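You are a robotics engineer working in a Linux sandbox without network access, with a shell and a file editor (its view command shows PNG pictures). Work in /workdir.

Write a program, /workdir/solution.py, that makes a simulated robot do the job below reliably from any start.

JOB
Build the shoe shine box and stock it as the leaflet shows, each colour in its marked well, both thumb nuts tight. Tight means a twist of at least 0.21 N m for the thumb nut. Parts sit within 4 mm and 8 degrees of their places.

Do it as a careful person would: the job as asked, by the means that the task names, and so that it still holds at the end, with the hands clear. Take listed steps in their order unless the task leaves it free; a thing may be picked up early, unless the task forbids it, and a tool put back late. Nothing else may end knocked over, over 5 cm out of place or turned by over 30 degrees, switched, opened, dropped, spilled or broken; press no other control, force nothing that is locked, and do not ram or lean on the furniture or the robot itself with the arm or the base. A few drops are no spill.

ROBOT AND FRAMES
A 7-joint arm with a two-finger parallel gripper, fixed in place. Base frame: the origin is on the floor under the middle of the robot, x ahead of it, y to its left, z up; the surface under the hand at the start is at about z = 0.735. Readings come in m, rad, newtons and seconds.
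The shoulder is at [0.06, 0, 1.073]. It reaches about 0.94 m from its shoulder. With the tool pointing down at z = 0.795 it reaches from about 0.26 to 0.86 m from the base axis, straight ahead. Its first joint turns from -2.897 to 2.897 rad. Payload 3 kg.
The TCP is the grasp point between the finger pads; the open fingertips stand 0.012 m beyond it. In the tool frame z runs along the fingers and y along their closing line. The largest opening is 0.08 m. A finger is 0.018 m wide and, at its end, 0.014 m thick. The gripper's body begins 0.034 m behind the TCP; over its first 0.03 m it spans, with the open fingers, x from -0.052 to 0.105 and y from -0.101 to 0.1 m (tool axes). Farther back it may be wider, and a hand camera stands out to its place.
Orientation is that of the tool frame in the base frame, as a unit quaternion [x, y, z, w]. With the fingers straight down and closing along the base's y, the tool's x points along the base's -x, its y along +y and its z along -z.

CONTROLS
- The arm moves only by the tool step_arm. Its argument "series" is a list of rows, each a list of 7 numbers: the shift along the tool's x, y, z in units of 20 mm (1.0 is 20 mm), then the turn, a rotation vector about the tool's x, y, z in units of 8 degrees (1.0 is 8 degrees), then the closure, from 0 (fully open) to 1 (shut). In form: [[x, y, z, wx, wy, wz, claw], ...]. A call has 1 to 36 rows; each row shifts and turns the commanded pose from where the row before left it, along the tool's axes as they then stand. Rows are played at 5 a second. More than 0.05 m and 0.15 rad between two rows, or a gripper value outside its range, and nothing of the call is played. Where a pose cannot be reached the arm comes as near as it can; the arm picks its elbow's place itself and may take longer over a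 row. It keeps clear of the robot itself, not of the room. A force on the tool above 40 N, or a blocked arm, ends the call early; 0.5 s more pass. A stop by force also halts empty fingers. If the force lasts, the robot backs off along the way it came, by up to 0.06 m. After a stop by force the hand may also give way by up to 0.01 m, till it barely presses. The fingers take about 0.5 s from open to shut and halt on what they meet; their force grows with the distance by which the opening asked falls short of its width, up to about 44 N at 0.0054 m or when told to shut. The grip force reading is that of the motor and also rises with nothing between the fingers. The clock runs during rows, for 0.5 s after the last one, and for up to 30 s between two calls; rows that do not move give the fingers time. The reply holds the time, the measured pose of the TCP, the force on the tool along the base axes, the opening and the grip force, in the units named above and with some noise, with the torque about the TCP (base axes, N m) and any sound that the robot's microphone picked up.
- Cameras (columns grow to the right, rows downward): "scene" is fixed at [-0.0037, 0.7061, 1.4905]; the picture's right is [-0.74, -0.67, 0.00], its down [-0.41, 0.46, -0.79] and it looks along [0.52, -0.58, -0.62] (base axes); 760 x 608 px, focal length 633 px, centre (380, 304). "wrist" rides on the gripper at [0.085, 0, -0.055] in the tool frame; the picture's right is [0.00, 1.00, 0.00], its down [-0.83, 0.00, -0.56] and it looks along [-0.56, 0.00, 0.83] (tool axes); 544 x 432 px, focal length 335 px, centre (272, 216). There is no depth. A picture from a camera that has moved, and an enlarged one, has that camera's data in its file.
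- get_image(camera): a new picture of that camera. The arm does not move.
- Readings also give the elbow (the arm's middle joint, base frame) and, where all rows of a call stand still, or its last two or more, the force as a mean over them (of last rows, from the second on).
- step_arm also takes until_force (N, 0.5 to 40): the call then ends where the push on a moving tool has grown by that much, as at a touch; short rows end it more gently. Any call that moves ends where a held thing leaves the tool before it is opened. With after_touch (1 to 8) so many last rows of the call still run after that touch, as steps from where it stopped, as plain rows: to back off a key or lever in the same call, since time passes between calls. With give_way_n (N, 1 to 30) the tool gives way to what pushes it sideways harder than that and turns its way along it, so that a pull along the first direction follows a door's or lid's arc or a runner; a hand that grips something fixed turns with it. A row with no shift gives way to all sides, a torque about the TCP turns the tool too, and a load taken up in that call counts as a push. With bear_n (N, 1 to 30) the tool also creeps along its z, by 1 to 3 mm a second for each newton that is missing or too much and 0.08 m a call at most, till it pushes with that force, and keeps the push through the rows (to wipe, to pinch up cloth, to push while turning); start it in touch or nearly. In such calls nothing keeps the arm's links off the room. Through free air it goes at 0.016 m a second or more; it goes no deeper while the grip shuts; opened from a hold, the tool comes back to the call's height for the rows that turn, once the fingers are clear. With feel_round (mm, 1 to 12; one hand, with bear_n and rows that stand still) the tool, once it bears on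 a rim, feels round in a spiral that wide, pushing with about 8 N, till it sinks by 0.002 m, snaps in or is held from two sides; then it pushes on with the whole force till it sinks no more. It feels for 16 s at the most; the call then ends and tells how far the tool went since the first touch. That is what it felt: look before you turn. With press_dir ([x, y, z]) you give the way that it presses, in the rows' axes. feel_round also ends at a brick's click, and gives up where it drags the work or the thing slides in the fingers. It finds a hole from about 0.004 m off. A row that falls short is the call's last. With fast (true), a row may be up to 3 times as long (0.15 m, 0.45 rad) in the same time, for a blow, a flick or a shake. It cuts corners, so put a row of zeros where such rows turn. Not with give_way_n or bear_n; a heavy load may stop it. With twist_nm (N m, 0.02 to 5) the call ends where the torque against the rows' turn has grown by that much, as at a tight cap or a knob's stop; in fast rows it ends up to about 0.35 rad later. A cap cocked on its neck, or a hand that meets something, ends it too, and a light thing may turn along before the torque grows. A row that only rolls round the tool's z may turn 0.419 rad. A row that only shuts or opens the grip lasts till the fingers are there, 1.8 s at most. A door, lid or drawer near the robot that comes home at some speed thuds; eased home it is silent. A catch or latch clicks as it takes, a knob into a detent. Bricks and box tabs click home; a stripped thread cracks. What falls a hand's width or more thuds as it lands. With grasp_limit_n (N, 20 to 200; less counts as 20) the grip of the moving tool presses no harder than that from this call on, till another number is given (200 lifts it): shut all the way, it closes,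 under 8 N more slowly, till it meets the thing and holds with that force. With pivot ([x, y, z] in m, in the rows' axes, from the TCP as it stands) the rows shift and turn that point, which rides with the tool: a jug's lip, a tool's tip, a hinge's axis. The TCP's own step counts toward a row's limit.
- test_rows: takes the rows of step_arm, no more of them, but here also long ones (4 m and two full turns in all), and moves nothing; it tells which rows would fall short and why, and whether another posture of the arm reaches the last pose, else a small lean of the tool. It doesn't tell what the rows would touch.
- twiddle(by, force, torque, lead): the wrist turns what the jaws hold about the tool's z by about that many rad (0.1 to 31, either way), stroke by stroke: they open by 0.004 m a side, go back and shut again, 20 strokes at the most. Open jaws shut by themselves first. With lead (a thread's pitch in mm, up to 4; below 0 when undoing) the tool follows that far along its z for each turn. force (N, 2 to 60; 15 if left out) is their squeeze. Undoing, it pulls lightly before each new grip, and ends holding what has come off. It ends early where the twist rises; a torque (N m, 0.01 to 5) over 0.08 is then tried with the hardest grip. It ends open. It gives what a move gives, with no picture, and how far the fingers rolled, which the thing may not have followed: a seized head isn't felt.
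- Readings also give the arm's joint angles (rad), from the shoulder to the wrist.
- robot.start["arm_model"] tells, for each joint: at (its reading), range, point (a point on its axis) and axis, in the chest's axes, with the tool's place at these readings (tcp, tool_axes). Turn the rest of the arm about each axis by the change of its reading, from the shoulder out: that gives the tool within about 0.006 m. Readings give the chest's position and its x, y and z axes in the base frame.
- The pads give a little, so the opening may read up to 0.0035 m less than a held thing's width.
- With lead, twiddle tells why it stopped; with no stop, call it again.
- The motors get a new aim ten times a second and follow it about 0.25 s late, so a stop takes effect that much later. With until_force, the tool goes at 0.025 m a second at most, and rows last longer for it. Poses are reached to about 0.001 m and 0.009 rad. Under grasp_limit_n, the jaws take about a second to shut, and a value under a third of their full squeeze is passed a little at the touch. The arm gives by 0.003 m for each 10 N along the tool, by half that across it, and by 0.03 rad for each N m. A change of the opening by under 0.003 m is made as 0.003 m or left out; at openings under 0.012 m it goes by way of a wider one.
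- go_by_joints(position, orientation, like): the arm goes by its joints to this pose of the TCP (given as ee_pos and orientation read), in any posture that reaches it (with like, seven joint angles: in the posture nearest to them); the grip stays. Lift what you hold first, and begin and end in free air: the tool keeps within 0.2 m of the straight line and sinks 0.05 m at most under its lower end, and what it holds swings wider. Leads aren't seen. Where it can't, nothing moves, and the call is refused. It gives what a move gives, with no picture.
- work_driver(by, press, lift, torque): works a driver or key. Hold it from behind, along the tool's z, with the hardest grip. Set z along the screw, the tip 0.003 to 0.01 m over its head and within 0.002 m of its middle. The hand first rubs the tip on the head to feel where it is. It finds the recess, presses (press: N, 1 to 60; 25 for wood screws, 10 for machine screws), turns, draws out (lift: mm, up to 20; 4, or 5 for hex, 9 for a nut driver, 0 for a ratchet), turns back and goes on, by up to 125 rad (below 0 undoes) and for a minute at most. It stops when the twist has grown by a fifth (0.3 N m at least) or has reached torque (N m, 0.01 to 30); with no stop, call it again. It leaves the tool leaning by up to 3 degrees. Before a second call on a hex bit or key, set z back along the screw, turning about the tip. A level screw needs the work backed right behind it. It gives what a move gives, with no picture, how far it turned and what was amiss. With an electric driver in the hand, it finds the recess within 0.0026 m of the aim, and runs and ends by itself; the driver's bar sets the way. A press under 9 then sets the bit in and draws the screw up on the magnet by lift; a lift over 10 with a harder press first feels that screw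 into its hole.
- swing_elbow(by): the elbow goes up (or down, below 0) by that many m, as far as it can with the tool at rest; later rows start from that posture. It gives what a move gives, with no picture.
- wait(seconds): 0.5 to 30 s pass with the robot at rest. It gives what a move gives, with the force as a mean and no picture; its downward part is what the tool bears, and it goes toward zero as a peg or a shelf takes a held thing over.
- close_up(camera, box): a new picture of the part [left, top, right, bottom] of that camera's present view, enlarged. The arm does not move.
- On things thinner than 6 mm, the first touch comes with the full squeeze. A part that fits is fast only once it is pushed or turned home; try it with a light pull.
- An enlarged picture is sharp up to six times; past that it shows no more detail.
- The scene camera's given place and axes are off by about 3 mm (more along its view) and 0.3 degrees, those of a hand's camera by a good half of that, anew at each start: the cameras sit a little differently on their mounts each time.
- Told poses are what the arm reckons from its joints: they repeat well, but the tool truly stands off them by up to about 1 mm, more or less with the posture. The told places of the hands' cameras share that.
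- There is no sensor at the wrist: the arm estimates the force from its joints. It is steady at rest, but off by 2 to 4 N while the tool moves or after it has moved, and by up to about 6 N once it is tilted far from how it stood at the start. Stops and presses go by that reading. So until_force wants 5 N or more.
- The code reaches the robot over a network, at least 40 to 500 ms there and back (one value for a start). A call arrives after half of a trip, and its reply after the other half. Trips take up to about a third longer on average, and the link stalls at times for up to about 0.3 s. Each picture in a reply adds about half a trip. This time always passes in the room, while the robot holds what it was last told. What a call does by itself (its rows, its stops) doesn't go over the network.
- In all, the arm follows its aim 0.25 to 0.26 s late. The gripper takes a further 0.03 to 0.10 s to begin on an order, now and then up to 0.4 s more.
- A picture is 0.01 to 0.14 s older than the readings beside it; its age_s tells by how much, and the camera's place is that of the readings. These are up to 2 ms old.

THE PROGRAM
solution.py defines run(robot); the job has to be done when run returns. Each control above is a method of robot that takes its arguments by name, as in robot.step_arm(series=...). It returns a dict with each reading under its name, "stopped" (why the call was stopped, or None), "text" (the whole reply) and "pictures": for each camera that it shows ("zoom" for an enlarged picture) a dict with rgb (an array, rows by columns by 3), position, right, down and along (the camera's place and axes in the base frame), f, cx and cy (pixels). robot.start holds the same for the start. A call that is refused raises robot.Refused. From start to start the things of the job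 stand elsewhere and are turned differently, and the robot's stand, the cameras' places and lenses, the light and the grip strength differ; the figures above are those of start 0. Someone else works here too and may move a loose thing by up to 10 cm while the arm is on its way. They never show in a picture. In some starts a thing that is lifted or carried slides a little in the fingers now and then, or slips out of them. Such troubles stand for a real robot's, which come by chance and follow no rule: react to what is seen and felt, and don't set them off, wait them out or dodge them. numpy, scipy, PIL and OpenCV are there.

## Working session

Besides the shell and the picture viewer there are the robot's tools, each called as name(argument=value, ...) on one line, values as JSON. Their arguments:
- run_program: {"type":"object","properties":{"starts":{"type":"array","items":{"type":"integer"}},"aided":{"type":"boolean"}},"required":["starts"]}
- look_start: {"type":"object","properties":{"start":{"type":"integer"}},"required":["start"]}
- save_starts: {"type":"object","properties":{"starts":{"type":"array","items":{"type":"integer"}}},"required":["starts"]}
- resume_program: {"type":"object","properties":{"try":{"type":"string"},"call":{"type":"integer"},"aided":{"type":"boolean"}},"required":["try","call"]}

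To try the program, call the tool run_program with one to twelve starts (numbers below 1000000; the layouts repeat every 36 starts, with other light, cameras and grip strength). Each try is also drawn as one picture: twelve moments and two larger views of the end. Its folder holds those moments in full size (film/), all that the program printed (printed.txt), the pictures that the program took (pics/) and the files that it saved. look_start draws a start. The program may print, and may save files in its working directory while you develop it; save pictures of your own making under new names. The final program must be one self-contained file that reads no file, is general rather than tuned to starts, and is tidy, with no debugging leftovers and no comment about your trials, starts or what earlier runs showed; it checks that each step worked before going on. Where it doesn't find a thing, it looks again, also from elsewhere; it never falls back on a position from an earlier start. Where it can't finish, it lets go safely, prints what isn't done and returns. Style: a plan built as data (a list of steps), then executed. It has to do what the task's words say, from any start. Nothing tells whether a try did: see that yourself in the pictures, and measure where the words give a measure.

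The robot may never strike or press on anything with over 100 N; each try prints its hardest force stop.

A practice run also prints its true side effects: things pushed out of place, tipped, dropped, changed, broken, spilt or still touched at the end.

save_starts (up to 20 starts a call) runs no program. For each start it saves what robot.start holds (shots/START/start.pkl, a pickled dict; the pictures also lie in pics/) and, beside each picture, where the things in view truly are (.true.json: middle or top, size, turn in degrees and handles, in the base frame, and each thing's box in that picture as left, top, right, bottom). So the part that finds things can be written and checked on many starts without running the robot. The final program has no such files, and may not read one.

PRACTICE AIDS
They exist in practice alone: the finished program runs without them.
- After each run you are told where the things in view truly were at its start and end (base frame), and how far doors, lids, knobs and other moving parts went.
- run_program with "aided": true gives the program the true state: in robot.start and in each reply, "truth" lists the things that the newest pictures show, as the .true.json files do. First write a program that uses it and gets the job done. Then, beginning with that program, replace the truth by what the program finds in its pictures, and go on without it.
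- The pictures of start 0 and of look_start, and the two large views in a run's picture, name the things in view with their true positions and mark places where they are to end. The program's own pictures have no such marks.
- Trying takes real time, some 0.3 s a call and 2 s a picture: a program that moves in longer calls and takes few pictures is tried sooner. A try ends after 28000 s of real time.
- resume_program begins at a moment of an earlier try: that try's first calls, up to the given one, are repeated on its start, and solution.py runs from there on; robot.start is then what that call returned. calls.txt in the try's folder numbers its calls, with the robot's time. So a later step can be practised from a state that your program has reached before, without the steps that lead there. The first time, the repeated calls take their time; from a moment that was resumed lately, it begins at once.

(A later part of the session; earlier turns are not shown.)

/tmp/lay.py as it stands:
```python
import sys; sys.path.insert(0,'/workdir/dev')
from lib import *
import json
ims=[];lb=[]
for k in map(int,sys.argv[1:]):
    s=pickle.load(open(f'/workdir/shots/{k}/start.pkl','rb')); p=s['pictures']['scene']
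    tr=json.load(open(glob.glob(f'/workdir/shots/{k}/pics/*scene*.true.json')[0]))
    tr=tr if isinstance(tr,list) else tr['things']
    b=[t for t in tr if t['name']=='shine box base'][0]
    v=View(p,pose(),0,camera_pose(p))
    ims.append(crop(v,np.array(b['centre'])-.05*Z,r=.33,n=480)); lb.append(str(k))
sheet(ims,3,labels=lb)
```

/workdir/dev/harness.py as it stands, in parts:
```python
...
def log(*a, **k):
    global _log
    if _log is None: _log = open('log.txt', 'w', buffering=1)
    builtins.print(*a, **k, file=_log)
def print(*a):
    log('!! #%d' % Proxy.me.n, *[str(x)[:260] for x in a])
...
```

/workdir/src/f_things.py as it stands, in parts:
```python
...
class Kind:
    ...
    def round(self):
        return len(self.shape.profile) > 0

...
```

run_program(starts=[22,23,26,27,28,30,31,32,34,35,37,55], aided=true)

```text
start 22: the program ran to its end; ended at 1768 s after 782 calls; force stops 0; side effects: none; picture: runs/032_start22/film.png
truly, at the start (base frame, m): shine box base middle [0.442, 0.387, 0.818], turned -49.0 degrees; green end panel middle [0.089, 0.662, 0.805], turned 37.0 degrees; red side panel middle [0.248, 0.584, 0.769], turned 37.0 degrees; green end panel middle [0.215, 0.757, 0.805], turned 37.0 degrees; red side panel middle [0.275, 0.548, 0.769], turned 37.0 degrees; yellow divider middle [0.224, 0.616, 0.769], turned 37.0 degrees; foot rest middle [0.187, 0.663, 0.762], turned 37.0 degrees; black polish tin middle [0.724, 0.282, 0.753], turned -98.0 degrees; black dauber middle [0.574, 0.06, 0.779], turned 143.0 degrees; brown polish tin middle [0.686, -0.011, 0.753], turned -83.0 degrees; brown dauber middle [0.771, 0.059, 0.787], turned -71.0 degrees; cream polish tin middle [0.694, 0.1, 0.753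], turned -140.0 degrees; cream dauber middle [0.811, 0.23, 0.787], turned 147.0 degrees; blue bottle middle [0.648, 0.246, 0.789], turned 55.0 degrees; white bottle middle [0.883, 0.169, 0.789], turned 5.0 degrees; thumb nut middle [0.847, 0.254, 0.751], turned -48.0 degrees
truly, at the end (base frame, m): shine box base middle [0.443, 0.386, 0.818], turned -49.0 degrees; green end panel middle [0.348, 0.496, 0.811], turned 41.0 degrees; red side panel middle [0.388, 0.339, 0.775], turned -49.0 degrees; green end panel middle [0.538, 0.276, 0.811], turned -139.0 degrees; red side panel middle [0.497, 0.433, 0.775], turned 131.0 degrees; yellow divider middle [0.443, 0.386, 0.775], turned 41.0 degrees; foot rest middle [0.443, 0.386, 0.883], turned -49.0 degrees; black polish tin middle [0.44, 0.334, 0.773], turned 78.0 degrees; black dauber middle [0.386, 0.387, 0.793], turned -147.0 degrees; brown polish tin middle [0.496, 0.38, 0.773], turned -27.0 degrees; brown dauber middle [0.418, 0.415, 0.793], turned 59.0 degrees; cream polish tin middle [0.5, 0.32, 0.773], turned -54.0 degrees; blue bottle middle [0.359, 0.431, 0.795], turned -24.0 degrees; white bottle middle [0.411, 0.475, 0.795], turned -120.0 degrees; thumb nut middle [0.522, 0.293, 0.894], turned 97.0 degrees; thumb nut middle [0.363, 0.478, 0.894], turned 80.0 degrees
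left [] calls 782 cpu 111

start 23: the program ran to its end; ended at 1602 s after 758 calls; force stops 0; side effects: none; picture: runs/032_start23/film.png
truly, at the start (base frame, m): shine box base middle [0.403, 0.414, 0.818], turned -47.0 degrees; green end panel middle [0.063, 0.706, 0.805], turned 41.0 degrees; red side panel middle [0.226, 0.637, 0.769], turned 41.0 degrees; green end panel middle [0.183, 0.809, 0.805], turned 41.0 degrees; red side panel middle [0.255, 0.603, 0.769], turned 41.0 degrees; yellow divider middle [0.2, 0.668, 0.769], turned 41.0 degrees; foot rest middle [0.161, 0.713, 0.762], turned 41.0 degrees; black polish tin middle [0.656, 0.024, 0.753], turned -115.0 degrees; black dauber middle [0.727, 0.108, 0.787], turned 74.0 degrees; brown polish tin middle [0.576, 0.248, 0.753], turned -152.0 degrees; brown dauber middle [0.732, 0.249, 0.787], turned -152.0 degrees; cream polish tin middle [0.496, 0.149, 0.753], turned 50.0 degrees; cream dauber middle [0.629, 0.21, 0.787], turned -17.0 degrees; blue bottle middle [0.528, 0.206, 0.789], turned -32.0 degrees; white bottle middle [0.844, 0.254, 0.789], turned -51.0 degrees; thumb nut middle [0.822, 0.198, 0.751], turned 43.0 degrees
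truly, at the end (base frame, m): shine box base middle [0.402, 0.415, 0.818], turned -47.0 degrees; green end panel middle [0.5, 0.309, 0.811], turned 43.0 degrees; red side panel middle [0.348, 0.367, 0.775], turned -47.0 degrees; green end panel middle [0.304, 0.522, 0.811], turned -137.0 degrees; red side panel middle [0.454, 0.465, 0.775], turned 133.0 degrees; yellow divider middle [0.402, 0.417, 0.775], turned 43.0 degrees; foot rest middle [0.401, 0.416, 0.883], turned -47.0 degrees; black polish tin middle [0.402, 0.363, 0.773], turned -89.0 degrees; black dauber middle [0.345, 0.414, 0.793], turned 132.0 degrees; brown polish tin middle [0.454, 0.413, 0.773], turned 161.0 degrees; brown dauber middle [0.376, 0.444, 0.793], turned -34.0 degrees; cream polish tin middle [0.462, 0.351, 0.773], turned -132.0 degrees; cream dauber middle [0.407, 0.472, 0.793], turned -20.0 degrees; blue bottle middle [0.318, 0.457, 0.795], turned -109.0 degrees; white bottle middle [0.367, 0.503, 0.795], turned -174.0 degrees; thumb nut middle [0.485, 0.326, 0.894], turned -33.0 degrees
left [] calls 758 cpu 108

start 26: the program ran to its end; ended at 1550 s after 825 calls; force stops 0; side effects: none; picture: runs/032_start26/film.png
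truly, at the start (base frame, m): shine box base middle [0.44, 0.401, 0.818], turned -39.0 degrees; green end panel middle [0.053, 0.607, 0.805], turned 48.0 degrees; red side panel middle [0.223, 0.56, 0.769], turned 48.0 degrees; green end panel middle [0.159, 0.725, 0.805], turned 48.0 degrees; red side panel middle [0.257, 0.53, 0.769], turned 48.0 degrees; yellow divider middle [0.194, 0.587, 0.769], turned 48.0 degrees; foot rest middle [0.149, 0.627, 0.762], turned 48.0 degrees; black polish tin middle [0.472, 0.124, 0.753], turned -119.0 degrees; black dauber middle [0.531, 0.207, 0.779], turned -60.0 degrees; brown polish tin middle [0.607, 0.141, 0.753], turned 52.0 degrees; brown dauber middle [0.55, 0.267, 0.758], turned 46.0 degrees; cream polish tin middle [0.735, 0.064, 0.753], turned 139.0 degrees; cream dauber middle [0.754, 0.284, 0.779], turned 4.0 degrees; blue bottle middle [0.831, 0.142, 0.789], turned 118.0 degrees; white bottle middle [0.793, 0.219, 0.789], turned 126.0 degrees; thumb nut middle [0.67, 0.309, 0.751], turned 6.0 degrees
truly, at the end (base frame, m): shine box base middle [0.44, 0.4, 0.818], turned -39.0 degrees; green end panel middle [0.326, 0.49, 0.811], turned 51.0 degrees; red side panel middle [0.394, 0.344, 0.775], turned -39.0 degrees; green end panel middle [0.552, 0.308, 0.811], turned -129.0 degrees; red side panel middle [0.485, 0.456, 0.775], turned 141.0 degrees; yellow divider middle [0.44, 0.399, 0.775], turned 51.0 degrees; foot rest middle [0.439, 0.4, 0.883], turned -39.0 degrees; black polish tin middle [0.447, 0.348, 0.773], turned -98.0 degrees; black dauber middle [0.384, 0.391, 0.793], turned 36.0 degrees; brown polish tin middle [0.492, 0.404, 0.773], turned 103.0 degrees; brown dauber middle [0.41,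 0.424, 0.793], turned 26.0 degrees; cream polish tin middle [0.507, 0.344, 0.773], turned -170.0 degrees; blue bottle middle [0.35, 0.429, 0.795], turned 153.0 degrees; white bottle middle [0.394, 0.482, 0.795], turned 132.0 degrees; thumb nut middle [0.345, 0.477, 0.894], turned 115.0 degrees; thumb nut middle [0.534, 0.322, 0.894], turned 139.0 degrees
left [] calls 825 cpu 144

start 27: the program ran to its end; ended at 2066 s after 902 calls; force stops 0; side effects: none; picture: runs/032_start27/film.png
truly, at the start (base frame, m): shine box base middle [0.395, 0.423, 0.818], turned -40.0 degrees; green end panel middle [0.072, 0.692, 0.805], turned 51.0 degrees; red side panel middle [0.244, 0.653, 0.769], turned 51.0 degrees; green end panel middle [0.173, 0.814, 0.805], turned 51.0 degrees; red side panel middle [0.279, 0.624, 0.769], turned 51.0 degrees; yellow divider middle [0.213, 0.678, 0.769], turned 51.0 degrees; foot rest middle [0.167, 0.716, 0.762], turned 51.0 degrees; black polish tin middle [0.752, 0.239, 0.753], turned -29.0 degrees; black dauber middle [0.818, 0.188, 0.779], turned 83.0 degrees; brown polish tin middle [0.559, 0.145, 0.753], turned -106.0 degrees; brown dauber middle [0.868, 0.233, 0.779], turned -111.0 degrees; cream polish tin middle [0.684, 0.099, 0.753], turned 87.0 degrees; cream dauber middle [0.659, 0.22, 0.787], turned -155.0 degrees; blue bottle middle [0.638, 0.154, 0.789], turned -126.0 degrees; white bottle middle [0.614, 0.423, 0.75], turned -137.0 degrees; thumb nut middle [0.51, 0.238, 0.751], turned 144.0 degrees
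truly, at the end (base frame, m): shine box base middle [0.393, 0.422, 0.818], turned -40.0 degrees; green end panel middle [0.504, 0.328, 0.811], turned 50.0 degrees; red side panel middle [0.346, 0.367, 0.775], turned -40.0 degrees; green end panel middle [0.282, 0.515, 0.811], turned -130.0 degrees; yellow divider middle [0.393, 0.422, 0.775], turned 50.0 degrees; foot rest middle [0.393, 0.422, 0.883], turned -40.0 degrees; black polish tin middle [0.4, 0.371, 0.773], turned 171.0 degrees; black dauber middle [0.338, 0.414, 0.793], turned 163.0 degrees; brown polish tin middle [0.445, 0.425, 0.773], turned -56.0 degrees; brown dauber middle [0.365, 0.446, 0.793], turned 55.0 degrees; cream polish tin middle [0.461, 0.366, 0.773], turned -163.0 degrees; cream dauber middle [0.392, 0.478, 0.793], turned -165.0 degrees; blue bottle middle [0.305, 0.453, 0.795], turned 179.0 degrees; white bottle middle [0.348, 0.505, 0.795], turned -150.0 degrees; thumb nut middle [0.3, 0.501, 0.894], turned 86.0 degrees; thumb nut middle [0.486, 0.343, 0.894], turned -12.0 degrees
left [] calls 902 cpu 119

start 28: the program ran to its end; ended at 1906 s after 928 calls; force stops 0; side effects: none; picture: runs/032_start28/film.png
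truly, at the start (base frame, m): shine box base middle [0.493, 0.365, 0.818], turned -58.0 degrees; green end panel middle [0.144, 0.63, 0.805], turned 49.0 degrees; red side panel middle [0.314, 0.585, 0.769], turned 49.0 degrees; green end panel middle [0.248, 0.748, 0.805], turned 49.0 degrees; red side panel middle [0.348, 0.555, 0.769], turned 49.0 degrees; yellow divider middle [0.284, 0.611, 0.769], turned 49.0 degrees; foot rest middle [0.239, 0.651, 0.762], turned 49.0 degrees; black polish tin middle [0.684, -0.044, 0.753], turned 154.0 degrees; black dauber middle [0.913, 0.153, 0.787], turned 64.0 degrees; brown polish tin middle [0.824, 0.212, 0.753], turned -6.0 degrees; brown dauber middle [0.611, 0.15, 0.787], turned -69.0 degrees; cream polish tin middle [0.678, 0.063, 0.753], turned 52.0 degrees; cream dauber middle [0.769, 0.1, 0.787], turned 29.0 degrees; blue bottle middle [0.735, 0.241, 0.789], turned 103.0 degrees; white bottle middle [0.826, -0.021, 0.75], turned -132.0 degrees; thumb nut middle [0.86, 0.089, 0.751], turned 151.0 degrees
truly, at the end (base frame, m): shine box base middle [0.493, 0.365, 0.818], turned -58.0 degrees; green end panel middle [0.569, 0.242, 0.811], turned 32.0 degrees; red side panel middle [0.431, 0.328, 0.775], turned -58.0 degrees; green end panel middle [0.417, 0.488, 0.811], turned 32.0 degrees; red side panel middle [0.554, 0.404, 0.775], turned 122.0 degrees; yellow divider middle [0.492, 0.365, 0.775], turned 32.0 degrees; foot rest middle [0.493, 0.366, 0.883], turned -58.0 degrees; black polish tin middle [0.482, 0.314, 0.773], turned 140.0 degrees; black dauber middle [0.437, 0.375, 0.793], turned -55.0 degrees; brown polish tin middle [0.544, 0.351, 0.773], turned 55.0 degrees; brown dauber middle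 [0.473, 0.397, 0.793], turned 37.0 degrees; cream polish tin middle [0.539, 0.289, 0.773], turned 128.0 degrees; cream dauber middle [0.509, 0.42, 0.793], turned 16.0 degrees; blue bottle middle [0.418, 0.422, 0.795], turned 120.0 degrees; white bottle middle [0.475, 0.458, 0.795], turned 21.0 degrees; thumb nut middle [0.557, 0.261, 0.894], turned 89.0 degrees
left [] calls 928 cpu 127

start 30: the program ran to its end; ended at 1561 s after 797 calls; force stops 0; side effects: none; picture: runs/032_start30/film.png
truly, at the start (base frame, m): shine box base middle [0.512, 0.391, 0.818], turned -47.0 degrees; green end panel middle [0.135, 0.632, 0.805], turned 40.0 degrees; red side panel middle [0.298, 0.563, 0.769], turned 40.0 degrees; green end panel middle [0.255, 0.734, 0.805], turned 40.0 degrees; red side panel middle [0.327, 0.529, 0.769], turned 40.0 degrees; yellow divider middle [0.272, 0.593, 0.769], turned 40.0 degrees; foot rest middle [0.233, 0.639, 0.762], turned 40.0 degrees; black polish tin middle [0.829, 0.059, 0.752], turned -73.0 degrees; black dauber middle [0.641, 0.036, 0.787], turned -27.0 degrees; brown polish tin middle [0.552, 0.062, 0.75], turned -89.0 degrees; brown dauber middle [0.894, 0.116, 0.779], turned -160.0 degrees; cream polish tin middle [0.769, 0.018, 0.753], turned -58.0 degrees; cream dauber middle [0.667, 0.1, 0.787], turned -22.0 degrees; blue bottle middle [0.849, 0.214, 0.789], turned 48.0 degrees; white bottle middle [0.692, 0.268, 0.789], turned -150.0 degrees; thumb nut middle [0.581, 0.185, 0.746], turned -69.0 degrees
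truly, at the end (base frame, m): shine box base middle [0.513, 0.39, 0.818], turned -47.0 degrees; green end panel middle [0.414, 0.496, 0.811], turned 43.0 degrees; red side panel middle [0.459, 0.341, 0.775], turned -47.0 degrees; green end panel middle [0.612, 0.284, 0.811], turned -137.0 degrees; red side panel middle [0.565, 0.439, 0.775], turned 133.0 degrees; yellow divider middle [0.512, 0.39, 0.775], turned 43.0 degrees; foot rest middle [0.514, 0.39, 0.883], turned -47.0 degrees; black polish tin middle [0.513, 0.338, 0.773], turned -26.0 degrees; black dauber middle [0.456, 0.39, 0.793], turned 46.0 degrees; brown polish tin middle [0.565, 0.387, 0.773], turned -62.0 degrees; brown dauber middle [0.488, 0.418, 0.793], turned 3.0 degrees; cream polish tin middle [0.572, 0.325, 0.773], turned 44.0 degrees; blue bottle middle [0.428, 0.431, 0.795], turned -134.0 degrees; white bottle middle [0.478, 0.477, 0.795], turned -167.0 degrees; thumb nut middle [0.43, 0.479, 0.894], turned -31.0 degrees; thumb nut middle [0.596, 0.3, 0.894], turned -68.0 degrees
left [] calls 797 cpu 115

start 31: the program ran to its end; ended at 1637 s after 852 calls; force stops 0; side effects: none; picture: runs/032_start31/film.png
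truly, at the start (base frame, m): shine box base middle [0.379, 0.458, 0.818], turned -34.0 degrees; green end panel middle [0.013, 0.711, 0.805], turned 42.0 degrees; red side panel middle [0.177, 0.646, 0.769], turned 42.0 degrees; green end panel middle [0.131, 0.816, 0.805], turned 42.0 degrees; red side panel middle [0.207, 0.612, 0.769], turned 42.0 degrees; yellow divider middle [0.15, 0.675, 0.769], turned 42.0 degrees; foot rest middle [0.11, 0.72, 0.762], turned 42.0 degrees; black polish tin middle [0.622, 0.083, 0.753], turned 118.0 degrees; black dauber middle [0.641, 0.238, 0.787], turned -66.0 degrees; brown polish tin middle [0.451, 0.189, 0.753], turned 22.0 degrees; brown dauber middle [0.544, 0.181, 0.787], turned -65.0 degrees; cream polish tin middle [0.498, 0.126, 0.751], turned 47.0 degrees; cream dauber middle [0.752, 0.186, 0.779], turned 81.0 degrees; blue bottle middle [0.656, 0.184, 0.789], turned -89.0 degrees; white bottle middle [0.718, 0.346, 0.789], turned 88.0 degrees; thumb nut middle [0.671, 0.436, 0.744], turned -137.0 degrees
truly, at the end (base frame, m): shine box base middle [0.379, 0.457, 0.818], turned -35.0 degrees; green end panel middle [0.26, 0.54, 0.811], turned 55.0 degrees; red side panel middle [0.338, 0.397, 0.775], turned -35.0 degrees; green end panel middle [0.499, 0.375, 0.811], turned -125.0 degrees; red side panel middle [0.42, 0.516, 0.775], turned 145.0 degrees; yellow divider middle [0.38, 0.457, 0.775], turned 55.0 degrees; foot rest middle [0.38, 0.457, 0.883], turned -34.0 degrees; black polish tin middle [0.391, 0.406, 0.773], turned 140.0 degrees; black dauber middle [0.324, 0.443, 0.793], turned 4.0 degrees; brown polish tin middle [0.431, 0.464, 0.773], turned 60.0 degrees; brown dauber middle [0.348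, 0.479, 0.793], turned 65.0 degrees; cream polish tin middle [0.452, 0.406, 0.773], turned 120.0 degrees; blue bottle middle [0.287, 0.479, 0.795], turned -108.0 degrees; white bottle middle [0.326, 0.534, 0.795], turned 84.0 degrees; thumb nut middle [0.279, 0.526, 0.894], turned -158.0 degrees; thumb nut middle [0.48, 0.388, 0.894], turned -109.0 degrees
left [] calls 852 cpu 123

start 32: the program ran to its end; ended at 1548 s after 850 calls; force stops 0; side effects: none; picture: runs/032_start32/film.png
truly, at the start (base frame, m): shine box base middle [0.394, 0.499, 0.818], turned -51.0 degrees; green end panel middle [0.014, 0.708, 0.805], turned 46.0 degrees; red side panel middle [0.182, 0.655, 0.769], turned 46.0 degrees; green end panel middle [0.124, 0.821, 0.805], turned 46.0 degrees; red side panel middle [0.214, 0.623, 0.769], turned 46.0 degrees; yellow divider middle [0.154, 0.683, 0.769], turned 46.0 degrees; foot rest middle [0.11, 0.724, 0.762], turned 46.0 degrees; black polish tin middle [0.589, 0.071, 0.753], turned 146.0 degrees; black dauber middle [0.603, 0.386, 0.787], turned -159.0 degrees; brown polish tin middle [0.625, 0.236, 0.753], turned 157.0 degrees; brown dauber middle [0.503, 0.318, 0.779], turned 173.0 degrees; cream polish tin middle [0.534, 0.141, 0.753], turned -120.0 degrees; cream dauber middle [0.699, 0.148, 0.787], turned 93.0 degrees; blue bottle middle [0.786, 0.252, 0.789], turned 75.0 degrees; white bottle middle [0.727, 0.323, 0.789], turned 28.0 degrees; thumb nut middle [0.625, 0.14, 0.751], turned 51.0 degrees
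truly, at the end (base frame, m): shine box base middle [0.392, 0.498, 0.818], turned -51.0 degrees; green end panel middle [0.299, 0.609, 0.811], turned 39.0 degrees; red side panel middle [0.336, 0.453, 0.775], turned -51.0 degrees; green end panel middle [0.483, 0.385, 0.811], turned -140.0 degrees; red side panel middle [0.447, 0.544, 0.775], turned 129.0 degrees; yellow divider middle [0.392, 0.498, 0.775], turned 39.0 degrees; foot rest middle [0.392, 0.498, 0.883], turned -51.0 degrees; black polish tin middle [0.389, 0.446, 0.773], turned 156.0 degrees; black dauber middle [0.335, 0.501, 0.793], turned -120.0 degrees; brown polish tin middle [0.444, 0.492, 0.773], turned 136.0 degrees; brown dauber middle [0.368, 0.528, 0.793], turned -117.0 degrees; cream polish tin middle [0.448, 0.43, 0.773], turned -37.0 degrees; cream dauber middle [0.4, 0.554, 0.793], turned 87.0 degrees; blue bottle middle [0.31, 0.545, 0.795], turned 100.0 degrees; white bottle middle [0.363, 0.587, 0.795], turned 8.0 degrees; thumb nut middle [0.469, 0.403, 0.894], turned 75.0 degrees
left [] calls 850 cpu 126

start 34: the program ran to its end; ended at 2558 s after 1300 calls; force stops 0; side effects: none; picture: runs/032_start34/film.png
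truly, at the start (base frame, m): shine box base middle [0.399, 0.407, 0.818], turned -35.0 degrees; green end panel middle [0.019, 0.643, 0.805], turned 42.0 degrees; red side panel middle [0.184, 0.578, 0.769], turned 42.0 degrees; green end panel middle [0.137, 0.749, 0.805], turned 42.0 degrees; red side panel middle [0.214, 0.545, 0.769], turned 42.0 degrees; yellow divider middle [0.157, 0.608, 0.769], turned 42.0 degrees; foot rest middle [0.117, 0.653, 0.762], turned 42.0 degrees; black polish tin middle [0.785, 0.218, 0.753], turned 153.0 degrees; black dauber middle [0.658, 0.113, 0.787], turned 53.0 degrees; brown polish tin middle [0.463, 0.151, 0.753], turned -18.0 degrees; brown dauber middle [0.632, 0.187, 0.787], turned 71.0 degrees; cream polish tin middle [0.514, 0.08, 0.753], turned 82.0 degrees; cream dauber middle [0.761, 0.158, 0.787], turned -58.0 degrees; blue bottle middle [0.669, 0.346, 0.789], turned -72.0 degrees; white bottle middle [0.694, 0.006, 0.75], turned -128.0 degrees; thumb nut middle [0.55, 0.238, 0.751], turned -67.0 degrees
truly, at the end (base frame, m): shine box base middle [0.398, 0.407, 0.818], turned -35.0 degrees; green end panel middle [0.019, 0.643, 0.805], turned 42.0 degrees; red side panel middle [0.357, 0.348, 0.775], turned -35.0 degrees; green end panel middle [0.176, 0.577, 0.757], turned 171.0 degrees; red side panel middle [0.439, 0.467, 0.775], turned 145.0 degrees; yellow divider middle [0.398, 0.407, 0.775], turned 55.0 degrees; foot rest middle [0.117, 0.652, 0.762], turned 42.0 degrees; black polish tin middle [0.408, 0.358, 0.773], turned 163.0 degrees; black dauber middle [0.342, 0.394, 0.793], turned 124.0 degrees; brown polish tin middle [0.45, 0.415, 0.773], turned 22.0 degrees; brown dauber middle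 [0.367, 0.429, 0.793], turned -159.0 degrees; cream polish tin middle [0.471, 0.356, 0.773], turned 167.0 degrees; cream dauber middle [0.391, 0.464, 0.793], turned -48.0 degrees; blue bottle middle [0.306, 0.43, 0.795], turned -136.0 degrees; white bottle middle [0.345, 0.486, 0.795], turned 7.0 degrees; thumb nut middle [0.55, 0.238, 0.751], turned -67.0 degrees
left [13, 14, 15, 16, 17, 18, 19, 20, 21, 22] calls 1301 cpu 295

start 35: the program ran to its end; ended at 1683 s after 830 calls; force stops 0; side effects: none; picture: runs/032_start35/film.png
truly, at the start (base frame, m): shine box base middle [0.494, 0.39, 0.818], turned -44.0 degrees; green end panel middle [0.115, 0.609, 0.805], turned 45.0 degrees; red side panel middle [0.283, 0.555, 0.769], turned 45.0 degrees; green end panel middle [0.226, 0.722, 0.805], turned 45.0 degrees; red side panel middle [0.315, 0.523, 0.769], turned 45.0 degrees; yellow divider middle [0.254, 0.583, 0.769], turned 45.0 degrees; foot rest middle [0.212, 0.625, 0.762], turned 45.0 degrees; black polish tin middle [0.729, 0.058, 0.753], turned 55.0 degrees; black dauber middle [0.628, 0.198, 0.787], turned -100.0 degrees; brown polish tin middle [0.524, 0.114, 0.745], turned 112.0 degrees; brown dauber middle [0.827, 0.008, 0.748], turned 48.0 degrees; cream polish tin middle [0.669, 0.087, 0.753], turned -137.0 degrees; cream dauber middle [0.708, 0.28, 0.787], turned -117.0 degrees; blue bottle middle [0.744, 0.321, 0.789], turned 156.0 degrees; white bottle middle [0.749, 0.15, 0.789], turned 88.0 degrees; thumb nut middle [0.92, 0.154, 0.751], turned 9.0 degrees
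truly, at the end (base frame, m): shine box base middle [0.493, 0.389, 0.818], turned -44.0 degrees; green end panel middle [0.39, 0.491, 0.811], turned 46.0 degrees; red side panel middle [0.442, 0.338, 0.775], turned -44.0 degrees; green end panel middle [0.596, 0.286, 0.811], turned -134.0 degrees; red side panel middle [0.543, 0.441, 0.775], turned 136.0 degrees; yellow divider middle [0.493, 0.389, 0.775], turned 46.0 degrees; foot rest middle [0.493, 0.389, 0.883], turned -45.0 degrees; black polish tin middle [0.496, 0.337, 0.773], turned 6.0 degrees; black dauber middle [0.437, 0.386, 0.793], turned -24.0 degrees; brown polish tin middle [0.546, 0.388, 0.773], turned 157.0 degrees; brown dauber middle [0.466, 0.415, 0.793], turned 151.0 degrees; cream polish tin middle [0.555, 0.327, 0.773], turned -46.0 degrees; cream dauber middle [0.496, 0.446, 0.793], turned -131.0 degrees; blue bottle middle [0.406, 0.426, 0.795], turned 7.0 degrees; white bottle middle [0.455, 0.475, 0.795], turned 89.0 degrees; thumb nut middle [0.58, 0.304, 0.894], turned 127.0 degrees
left [] calls 830 cpu 123

start 37: the program ran to its end; ended at 1881 s after 858 calls; force stops 0; side effects: none; picture: runs/032_start37/film.png
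truly, at the start (base frame, m): shine box base middle [0.366, 0.459, 0.818], turned -40.0 degrees; green end panel middle [0.049, 0.746, 0.805], turned 43.0 degrees; red side panel middle [0.215, 0.685, 0.769], turned 43.0 degrees; green end panel middle [0.164, 0.854, 0.805], turned 43.0 degrees; red side panel middle [0.245, 0.652, 0.769], turned 43.0 degrees; yellow divider middle [0.187, 0.714, 0.769], turned 43.0 degrees; foot rest middle [0.146, 0.758, 0.762], turned 43.0 degrees; black polish tin middle [0.579, 0.084, 0.753], turned 29.0 degrees; black dauber middle [0.713, 0.146, 0.779], turned -135.0 degrees; brown polish tin middle [0.529, 0.206, 0.753], turned 140.0 degrees; brown dauber middle [0.537, 0.33, 0.787], turned -168.0 degrees; cream polish tin middle [0.431, 0.183, 0.75], turned 46.0 degrees; cream dauber middle [0.785, 0.171, 0.746], turned -135.0 degrees; blue bottle middle [0.658, 0.197, 0.789], turned 62.0 degrees; white bottle middle [0.727, 0.439, 0.75], turned -47.0 degrees; thumb nut middle [0.571, 0.27, 0.751], turned -68.0 degrees
truly, at the end (base frame, m): shine box base middle [0.366, 0.457, 0.818], turned -39.0 degrees; green end panel middle [0.477, 0.364, 0.811], turned -129.0 degrees; red side panel middle [0.319, 0.402, 0.775], turned -39.0 degrees; green end panel middle [0.254, 0.55, 0.811], turned -129.0 degrees; red side panel middle [0.411, 0.514, 0.775], turned 141.0 degrees; yellow divider middle [0.365, 0.458, 0.775], turned 51.0 degrees; foot rest middle [0.366, 0.458, 0.883], turned -39.0 degrees; black polish tin middle [0.373, 0.406, 0.773], turned 49.0 degrees; black dauber middle [0.31, 0.448, 0.793], turned -70.0 degrees; brown polish tin middle [0.417, 0.461, 0.773], turned 175.0 degrees; brown dauber middle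 [0.337, 0.482, 0.793], turned -42.0 degrees; cream polish tin middle [0.433, 0.402, 0.773], turned 119.0 degrees; cream dauber middle [0.363, 0.514, 0.793], turned 122.0 degrees; blue bottle middle [0.277, 0.487, 0.795], turned 7.0 degrees; white bottle middle [0.319, 0.54, 0.795], turned 41.0 degrees; thumb nut middle [0.46, 0.38, 0.894], turned -132.0 degrees
left [] calls 858 cpu 128

start 55: the program ran to its end; ended at 658 s after 323 calls; force stops 0; side effects: none; picture: runs/032_start55/film.png
truly, at the start (base frame, m): shine box base middle [0.507, 0.452, 0.818], turned -43.0 degrees; green end panel middle [0.122, 0.669, 0.805], turned 45.0 degrees; red side panel middle [0.29, 0.615, 0.769], turned 45.0 degrees; green end panel middle [0.233, 0.782, 0.805], turned 45.0 degrees; red side panel middle [0.322, 0.583, 0.769], turned 45.0 degrees; yellow divider middle [0.262, 0.643, 0.769], turned 45.0 degrees; foot rest middle [0.219, 0.685, 0.762], turned 45.0 degrees; black polish tin middle [0.768, 0.122, 0.753], turned 106.0 degrees; black dauber middle [0.647, 0.276, 0.787], turned -15.0 degrees; brown polish tin middle [0.605, 0.132, 0.753], turned -117.0 degrees; brown dauber middle [0.719, 0.199, 0.787], turned 137.0 degrees; cream polish tin middle [0.89, 0.206, 0.753], turned 11.0 degrees; cream dauber middle [0.774, 0.367, 0.787], turned 48.0 degrees; blue bottle middle [0.718, 0.445, 0.75], turned -139.0 degrees; white bottle middle [0.687, 0.139, 0.789], turned 30.0 degrees; thumb nut middle [0.628, 0.062, 0.744], turned 80.0 degrees
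truly, at the end (base frame, m): shine box base middle [0.507, 0.452, 0.818], turned -43.0 degrees; green end panel middle [0.122, 0.669, 0.805], turned 45.0 degrees; red side panel middle [0.29, 0.615, 0.769], turned 45.0 degrees; green end panel middle [0.233, 0.782, 0.805], turned 45.0 degrees; red side panel middle [0.322, 0.583, 0.769], turned 45.0 degrees; yellow divider middle [0.262, 0.643, 0.769], turned 45.0 degrees; foot rest middle [0.219, 0.685, 0.762], turned 45.0 degrees; black polish tin middle [0.511, 0.401, 0.773], turned 21.0 degrees; black dauber middle [0.647, 0.276, 0.787], turned -15.0 degrees; brown polish tin middle [0.558, 0.452, 0.773], turned -70.0 degrees; brown dauber middle [0.719, 0.199, 0.787], turned 137.0 degrees; cream polish tin middle [0.571, 0.393, 0.773], turned -77.0 degrees; cream dauber middle [0.774, 0.367, 0.787], turned 48.0 degrees; blue bottle middle [0.718, 0.445, 0.75], turned -139.0 degrees; white bottle middle [0.465, 0.537, 0.795], turned 27.0 degrees; thumb nut middle [0.628, 0.062, 0.744], turned 80.0 degrees
left [5, 6, 7, 8, 9, 10, 11, 12, 13, 14, 15, 16, 17, 18, 19, 20, 21, 22] calls 323 cpu 271
```

```bash
cd /workdir; for s in 22 23 26 27 28 30 31 32 35 37; do echo "== $s"; grep -E '^!!' runs/032_start$s/log.txt | cut -c1-120; done; echo == 55; grep -E '^!' runs/032_start55/log.txt | cut -c1-130 | tail -8; grep advance runs/032_start55/log.txt | tail -1; echo == 34;  grep -E '^!|T #.*green.*moved' runs/032_start34/log.txt | cut -c1-170 | tail -42
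```

```text
== 22
!! #782 The box is built and stocked, and both nuts are tight.
== 23
!! #758 The box is built and stocked, and both nuts are tight.
== 26
!! #226 set aside black dauber
!! #242 set down black dauber
!! #271 set down brown dauber
!! #825 The box is built and stocked, and both nuts are tight.
== 27
!! #171 set down white bottle
!! #674 lost yellow thumb nut near [0.51 0.24 0.77]
!! #674 a thumb nut onto its stud: the yellow thumb nut has left the fingers
!! #902 The box is built and stocked, and both nuts are tight.
== 28
!! #166 set down white bottle
!! #200 lost white bottle near [ 0.69 -0.01  0.98]
!! #200 a bottle into its well: the white bottle has left the fingers
!! #213 lost white bottle near [ 0.69 -0.01  0.98]
!! #430 a dauber into its well: the black dauber stops 11 mm over its seat
!! #448 a dauber into its well: the black dauber stops 11 mm over its seat
!! #451 set down black dauber
!! #928 The box is built and stocked, and both nuts are tight.
== 30
!! #797 The box is built and stocked, and both nuts are tight.
== 31
!! #99 lost brown tin near [0.45 0.19 0.77]
!! #99 a tin into its well: the brown tin has left the fingers
!! #158 lost black tin near [0.62 0.08 0.76]
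!! #158 a tin into its well: the black tin has left the fingers
!! #852 The box is built and stocked, and both nuts are tight.
== 32
!! #64 a tin into its well: the cream tin is not where it was
!! #75 lost cream tin near [0.53 0.14 0.75]
!! #850 The box is built and stocked, and both nuts are tight.
== 35
!! #126 a tin into its well: the black tin is not where it was
!! #137 lost black tin near [0.73 0.06 0.75]
!! #272 set down brown dauber
!! #830 The box is built and stocked, and both nuts are tight.
== 37
!! #174 a bottle into its well: the white bottle is not where it was
!! #188 lost white bottle near [0.73 0.44 0.75]
!! #218 set down white bottle
!! #858 The box is built and stocked, and both nuts are tight.
== 55
!! #281 a bottle into its well: there is no way to take the blue bottle
!! #294 push blue bottle
!! #294 a bottle into its well: there is no way to take the blue bottle
!! #307 push blue bottle
!! #307 a bottle into its well: there is no way to take the blue bottle
!! #320 push blue bottle
!! #320 a bottle into its well: there is no way to take the blue bottle
!! #323 Not done: a bottle into its well; a dauber into its well; a dauber into its well; a dauber into its well; checking the sto
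   #320 advance blue bottle at [206.2 131.7 15.6 | 65.75 -75.50 -74.00] cpu 253
== 34
!! #800 set down black foot rest
!! #821 set aside black foot rest
!  #827 take black foot rest cost 5.6 gap 61 hold [46.0 0.0 11.9 | 0.00 10.00 0.00] tool z [-0.13 -0.12 -0.98]
!! #837 set down black foot rest
!! #858 set aside black foot rest
!  #864 take black foot rest cost 5.5 gap 61 hold [46.0 0.0 11.9 | 0.00 10.00 0.00] tool z [-0.13 -0.12 -0.98]
!! #874 set down black foot rest
!! #895 set aside black foot rest
!  #901 take black foot rest cost 5.6 gap 61 hold [46.0 0.0 11.9 | 0.00 10.00 0.00] tool z [-0.13 -0.12 -0.98]
!! #911 set down black foot rest
!! #932 set aside black foot rest
!  #938 take black foot rest cost 5.4 gap 61 hold [46.0 0.0 11.9 | 0.00 10.00 0.00] tool z [-0.13 -0.12 -0.98]
!! #948 set down black foot rest
!! #969 set aside black foot rest
!  #975 take black foot rest cost 5.4 gap 61 hold [46.0 0.0 11.9 | 0.00 10.00 0.00] tool z [-0.13 -0.12 -0.98]
!! #985 set down black foot rest
!! #997 an end panel into its slots: there is no way to take the green end panel
!! #1010 set aside black foot rest
!  #1016 take black foot rest cost 5.7 gap 61 hold [46.0 0.0 11.9 | 0.00 10.00 0.00] tool z [-0.13 -0.12 -0.98]
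!! #1026 set down black foot rest
!! #1047 set aside black foot rest
!  #1053 take black foot rest cost 5.5 gap 61 hold [46.0 0.0 11.9 | 0.00 10.00 0.00] tool z [-0.13 -0.12 -0.98]
!! #1063 set down black foot rest
!! #1084 set aside black foot rest
!  #1090 take black foot rest cost 5.4 gap 61 hold [46.0 0.0 11.9 | 0.00 10.00 0.00] tool z [-0.13 -0.12 -0.98]
!! #1100 set down black foot rest
!! #1121 set aside black foot rest
!  #1127 take black foot rest cost 5.4 gap 61 hold [46.0 0.0 11.9 | 0.00 10.00 0.00] tool z [-0.13 -0.12 -0.98]
!! #1137 set down black foot rest
!! #1158 set aside black foot rest
!  #1164 take black foot rest cost 5.2 gap 61 hold [46.0 0.0 11.9 | 0.00 10.00 0.00] tool z [-0.13 -0.12 -0.98]
!! #1174 set down black foot rest
!! #1195 set aside black foot rest
!  #1201 take black foot rest cost 5.5 gap 61 hold [46.0 0.0 11.9 | 0.00 10.00 0.00] tool z [-0.13 -0.12 -0.98]
!! #1211 set down black foot rest
!! #1232 set aside black foot rest
!  #1238 take black foot rest cost 5.3 gap 61 hold [45.0 0.0 12.0 | 0.00 -0.00 0.00] tool z [-0.  0. -1.]
!! #1248 set down black foot rest
!! #1269 set aside black foot rest
!  #1275 take black foot rest cost 5.4 gap 61 hold [46.0 0.0 11.9 | 0.00 10.00 0.00] tool z [-0.13 -0.12 -0.98]
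!! #1285 set down black foot rest
!! CAP
```

```bash
cd /workdir; grep -E '^!|STEP|T #.*green|thud' runs/032_start34/log.txt | cut -c1-190 | awk '/STEP 13/{f=1} f' | head -24; echo; awk '/STEP 8/{f=1} /STEP 6/{f=1} f' runs/032_start28/log.txt | grep -A22 -E '#41[0-9] ' | cut -c1-170 | head -34; python /tmp/lay.py 19 13 29
```

```text
STEP 13  an end panel into its slots call 505 cpu 93
!  #511 take green end panel cost 1.1 gap 22 hold [24.5 0.0 113.0 | 0.00 10.00 0.00] tool z [ 0.13  0.12 -0.98]
   T #520 held green end panel in tool [17.1  0.7 54.6], believed [15.4  0.  53.9] tilt 0
   #525 go_by_joints: heard: thud / stopped: the held thing left the tool; the commanded pose is now the measured one [9.9, -0.7, 1.6] [0.06, 0.96, -0.16]
   T #525 green end panel moved [0.139, 0.752, 1.084] -> [0.147, 0.653, 0.816] tilt 7 -> 118 yaw 41.0 -> -176.0 (tcp [0.34 0.61 1.12])
!! #525 lost green end panel near [0.25 0.68 1.08]
!! #525 an end panel into its slots: the green end panel has left the fingers
   T #526 green end panel moved [0.147, 0.653, 0.816] -> [0.161, 0.604, 0.766] tilt 118 -> 80 yaw -176.0 -> 178.0 (tcp [0.34 0.61 1.12])
STEP 13  an end panel into its slots call 526 cpu 96
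!  #556 take green end panel cost 4.8 gap 80 hold [0.0 -12.4 124.0 | 44.43 44.43 -81.82] tool z [-0.12 -0.4  -0.91]
   T #564 green end panel moved [0.161, 0.604, 0.766] -> [0.17, 0.588, 0.762] tilt 80 -> 81 yaw 178.0 -> 172.0 (tcp [0.16 0.66 0.79])
!! #564 lost green end panel near [0.25 0.68 1.08]
!! #564 an end panel into its slots: the fingers closed to 0 mm on the green end panel
STEP 13  an end panel into its slots call 565 cpu 106
!  #596 take green end panel cost 6.1 gap 80 hold [0.0 -12.4 124.0 | 44.43 44.43 -81.82] tool z [-0.14 -0.4  -0.91]
   T #604 green end panel moved [0.17, 0.588, 0.762] -> [0.176, 0.578, 0.758] tilt 81 -> 85 yaw 172.0 -> 171.0 (tcp [0.18 0.65 0.78])
!! #604 lost green end panel near [0.25 0.68 1.08]
!! #604 an end panel into its slots: the fingers closed to 0 mm on the green end panel
STEP 13  an end panel into its slots call 605 cpu 110
!! #636 set aside black foot rest
!  #642 take black foot rest cost 6.2 gap 61 hold [46.0 0.0 11.9 | 0.00 10.00 0.00] tool z [-0.13 -0.12 -0.98]
!! #652 set down black foot rest
!! #673 set aside black foot rest
!  #679 take black foot rest cost 6.1 gap 61 hold [46.0 0.0 11.9 | 0.00 10.00 0.00] tool z [-0.13 -0.12 -0.98]

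   #410 gap 22.9
   #411 load q0.52 n79 [7.7 -0.0 -1.8 | 0.12 -5.53 0.01]
   #418 load q0.58 n77 [0.5 0.1 -0.0 | 0.11 0.12 -0.00]
   #419 load q0.58 n77 [-0.1 0.1 -0.0 | 0.03 0.12 -0.00]
   #419 base True q0.78 [0.1 -0.0 0.3 | -0.03 -0.03 -0.02]
   #421 load q0.54 n77 [-0.1 0.0 -0.0 | -0.05 0.06 -0.00]
   #421 base True q0.77 [-0.5 0.3 0.2 | -0.03 -0.05 -0.04]
   #424 stirred [-38.1 -41.5 26.7 | -0.09 0.13 -45.05] force [ 0.2  1.9 13.7]
   #425 step_arm: stopped in row 4: the force on the tool changed by as much as was asked; the commanded pose now lies on the ro [0.7, 3.0, 1.1] [-0.4, 0.19, -0.18]
   T #425 held black dauber in tool [-9.2 -0.1 19.9], believed [-15.1  -0.   21.1] tilt 5
   #426 stirred [-38.2 -41.4 25.1 | 0.09 0.26 -44.96] force [0.  1.4 1.9]
   #427 step_arm: stopped in row 4: the force on the tool changed by as much as was asked; the commanded pose now lies on the ro [-0.8, 0.1, 2.8] [-0.24, -0.06, -0.12]
   #428 stirred [-38.0 -41.2 25.0 | 0.17 0.38 -44.91] force [0.2 1.  6.8]
   #429 step_arm: stopped in row 3: the force on the tool changed by as much as was asked; the commanded pose now lies on the ro [1.4, 0.0, 1.3] [-0.19, 0.12, -0.14]
   #430 stirred [-37.5 -40.8 25.1 | 0.24 0.39 -44.96] force [2.5 2.3 6.4]
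!! #430 a dauber into its well: the black dauber stops 11 mm over its seat
STEP 8 black a dauber into its well call 431 cpu 87
   #434 load q0.59 n77 [0.5 -0.1 0.0 | -0.11 0.05 -0.00]
   #437 load q0.59 n78 [-0.1 0.0 -0.0 | 0.03 0.11 -0.00]
   #438 load q0.58 n78 [-0.1 0.1 -0.0 | 0.08 0.11 -0.00]
   #438 base True q0.78 [0.3 -0.3 -0.1 | 0.00 0.03 0.03]
   #440 load q0.57 n79 [-0.2 0.2 -0.0 | 0.13 0.11 -0.00]
   #440 base True q0.76 [-0.3 0.0 0.0 | 0.00 -0.05 -0.03]
   #443 step_arm: stopped in row 3: the force on the tool changed by as much as was asked; the commanded pose now lies on the ro [2.0, 1.1, 1.1] [-0.37, 0.13, -0.1]
   #444 stirred [-38.0 -42.7 25.1 | -0.01 0.03 -45.14] force [1.2 0.8 5.3]
   #445 step_arm: stopped in row 4: the force on the tool changed by as much as was asked; the commanded pose now lies on the ro [1.1, 1.9, 1.2] [-0.2, 0.15, -0.22]
   #446 stirred [-37.8 -42.2 25.1 | 0.04 0.18 -45.16] force [1.7 1.3 3.6]
```

View /tmp/a.jpg

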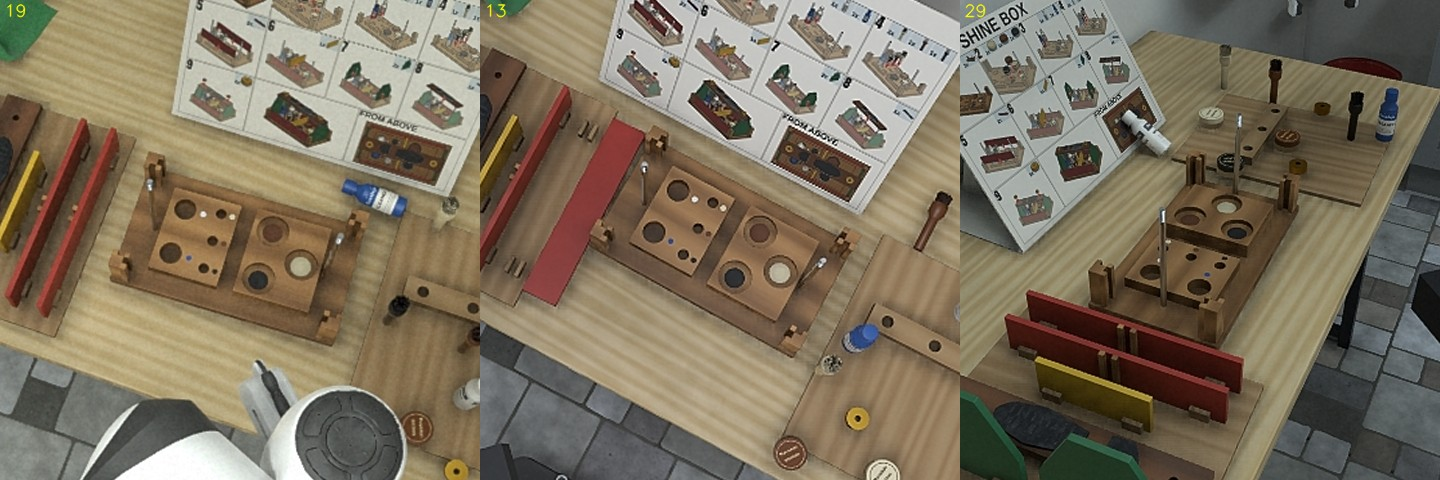

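```bash
cd /workdir; cat > /tmp/s1.py <<'E'
import glob,re,numpy as np
rows=[]
for f in sorted(glob.glob('/workdir/runs/0[23]*/log.txt')):
    if f.split('/')[3][:3] in ('031',) or int(f.split('/')[3][:3])<25: continue
    cur=None
    for l in open(f):
        m=re.match(r'!  #(\d+) take (.*) cost',l)
        if m: cur=dict(run=f.split('/')[3],n=int(m[1]),name=m[2],loads=[],end='?',T=[]); rows.append(cur); continue
        if not cur or cur['end']!='?': continue
        m=re.match(r'   #(\d+) load q(\S+) n\d+ \[(.*) \| (.*)\]',l)
        if m: cur['loads'].append((int(m[1]),round(np.linalg.norm(np.array(m[3].split(),float)),1),round(np.linalg.norm(np.array(m[4].split(),float)),1)))
        m=re.match(r'   T #(\d+) held .* in tool \[(.*)\], believed \[(.*)\] tilt (\S+)',l)
        if m: cur['T'].append((int(m[1]),round(np.linalg.norm(np.array(m[2].split(),float)-np.array(m[3].split(),float)),1),m[4]))
        if 'FORCED' in l: cur['end']='forced'
        elif 'release at' in l: cur['end']='ok'
        elif 'closed to' in l or 'not where' in l: cur['end']='nogrip'
        elif 'held thing left' in l: cur['end']='FELL '+l.split()[0]+' '+l.split()[1][:6]
from collections import Counter
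print(Counter(r['end'].split()[0]+r['end'][-7:]*('FELL' in r['end']) for r in rows))
for r in rows:
    slid=any(a>2.5 or b>2.5 for _,a,b in r['loads'][:2])
    if slid or ('FELL' in r['end'] and r['loads']): print(r['run'],r['n'],r['name'],r['end'],r['loads'][:2],r['T'][:3])
E
python /tmp/s1.py | sed 's/np.float64//g' | cut -c1-190
```

```text
Counter({'ok': 206, 'nogrip': 5, 'FELL step_a': 4, 'forced': 3, 'FELL go_by_': 2})
030_start10 54 red side panel ok [(65, (5.5), (1.0)), (69, (0.1), (0.0))] [(63, (0.5), '1'), (81, (10.0), '12'), (102, (7.0), '3')]
030_start10 167 green end panel forced [(178, (4.0), (1.2))] [(176, (1.0), '0')]
030_start3 100 green end panel forced [(111, (3.5), (1.0))] [(109, (0.4), '0')]
032_start22 489 green end panel ok [(500, (4.1), (2.0)), (504, (0.0), (0.0))] [(498, (1.4), '0'), (521, (1.3), '0')]
032_start23 510 green end panel ok [(521, (8.4), (4.4)), (527, (7.6), (4.4))] [(519, (1.3), '0')]
032_start27 302 cream dauber ok [(313, (3.6), (1.6)), (317, (0.5), (0.4))] [(311, (1.4), '1')]
032_start27 562 green end panel ok [(573, (3.7), (1.3)), (579, (3.5), (1.7))] [(571, (1.7), '0'), (576, (2.1), '6')]
032_start28 185 white bottle FELL #200 go_by_ [(198, (0.5), (0.2))] [(196, (1.0), '90')]
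032_start28 240 white bottle ok [(253, (0.7), (0.2)), (259, (5.2), (4.6))] [(251, (0.1), '90'), (256, (3.6), '8')]
032_start28 400 black dauber ok [(411, (7.9), (5.5)), (418, (0.5), (0.2))] [(409, (0.2), '0'), (425, (6.0), '5')]
032_start30 482 green end panel ok [(493, (6.8), (3.7)), (499, (6.8), (3.6))] [(491, (0.5), '0')]
032_start31 175 black tin ok [(186, (0.8), (0.4)), (192, (2.7), (1.2))] [(184, (1.0), '1'), (189, (3.2), '6'), (194, (4.9), '3')]
032_start34 400 red side panel ok [(411, (2.6), (0.3)), (415, (0.1), (0.0))] [(409, (1.5), '1'), (417, (1.5), '1'), (425, (6.1), '9')]
032_start34 464 yellow divider ok [(475, (11.0), (0.7)), (479, (0.0), (0.0))] [(473, (10.5), '0')]
032_start34 511 green end panel FELL #525 go_by_ [(522, (6.7), (3.6))] [(520, (2.0), '0')]
032_start34 642 black foot rest ok [(653, (0.3), (0.0)), (657, (2.8), (2.6))] [(651, (2.9), '0'), (654, (2.2), '3')]
032_start35 534 green end panel ok [(545, (4.0), (1.7)), (551, (0.0), (0.0))] [(543, (0.4), '0')]
032_start37 359 cream dauber ok [(372, (4.6), (3.4)), (378, (0.3), (0.1))] [(370, (4.7), '86')]
032_start37 561 green end panel ok [(572, (5.1), (2.5)), (576, (4.0), (1.9))] [(570, (1.7), '0'), (590, (1.9), '1')]
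```

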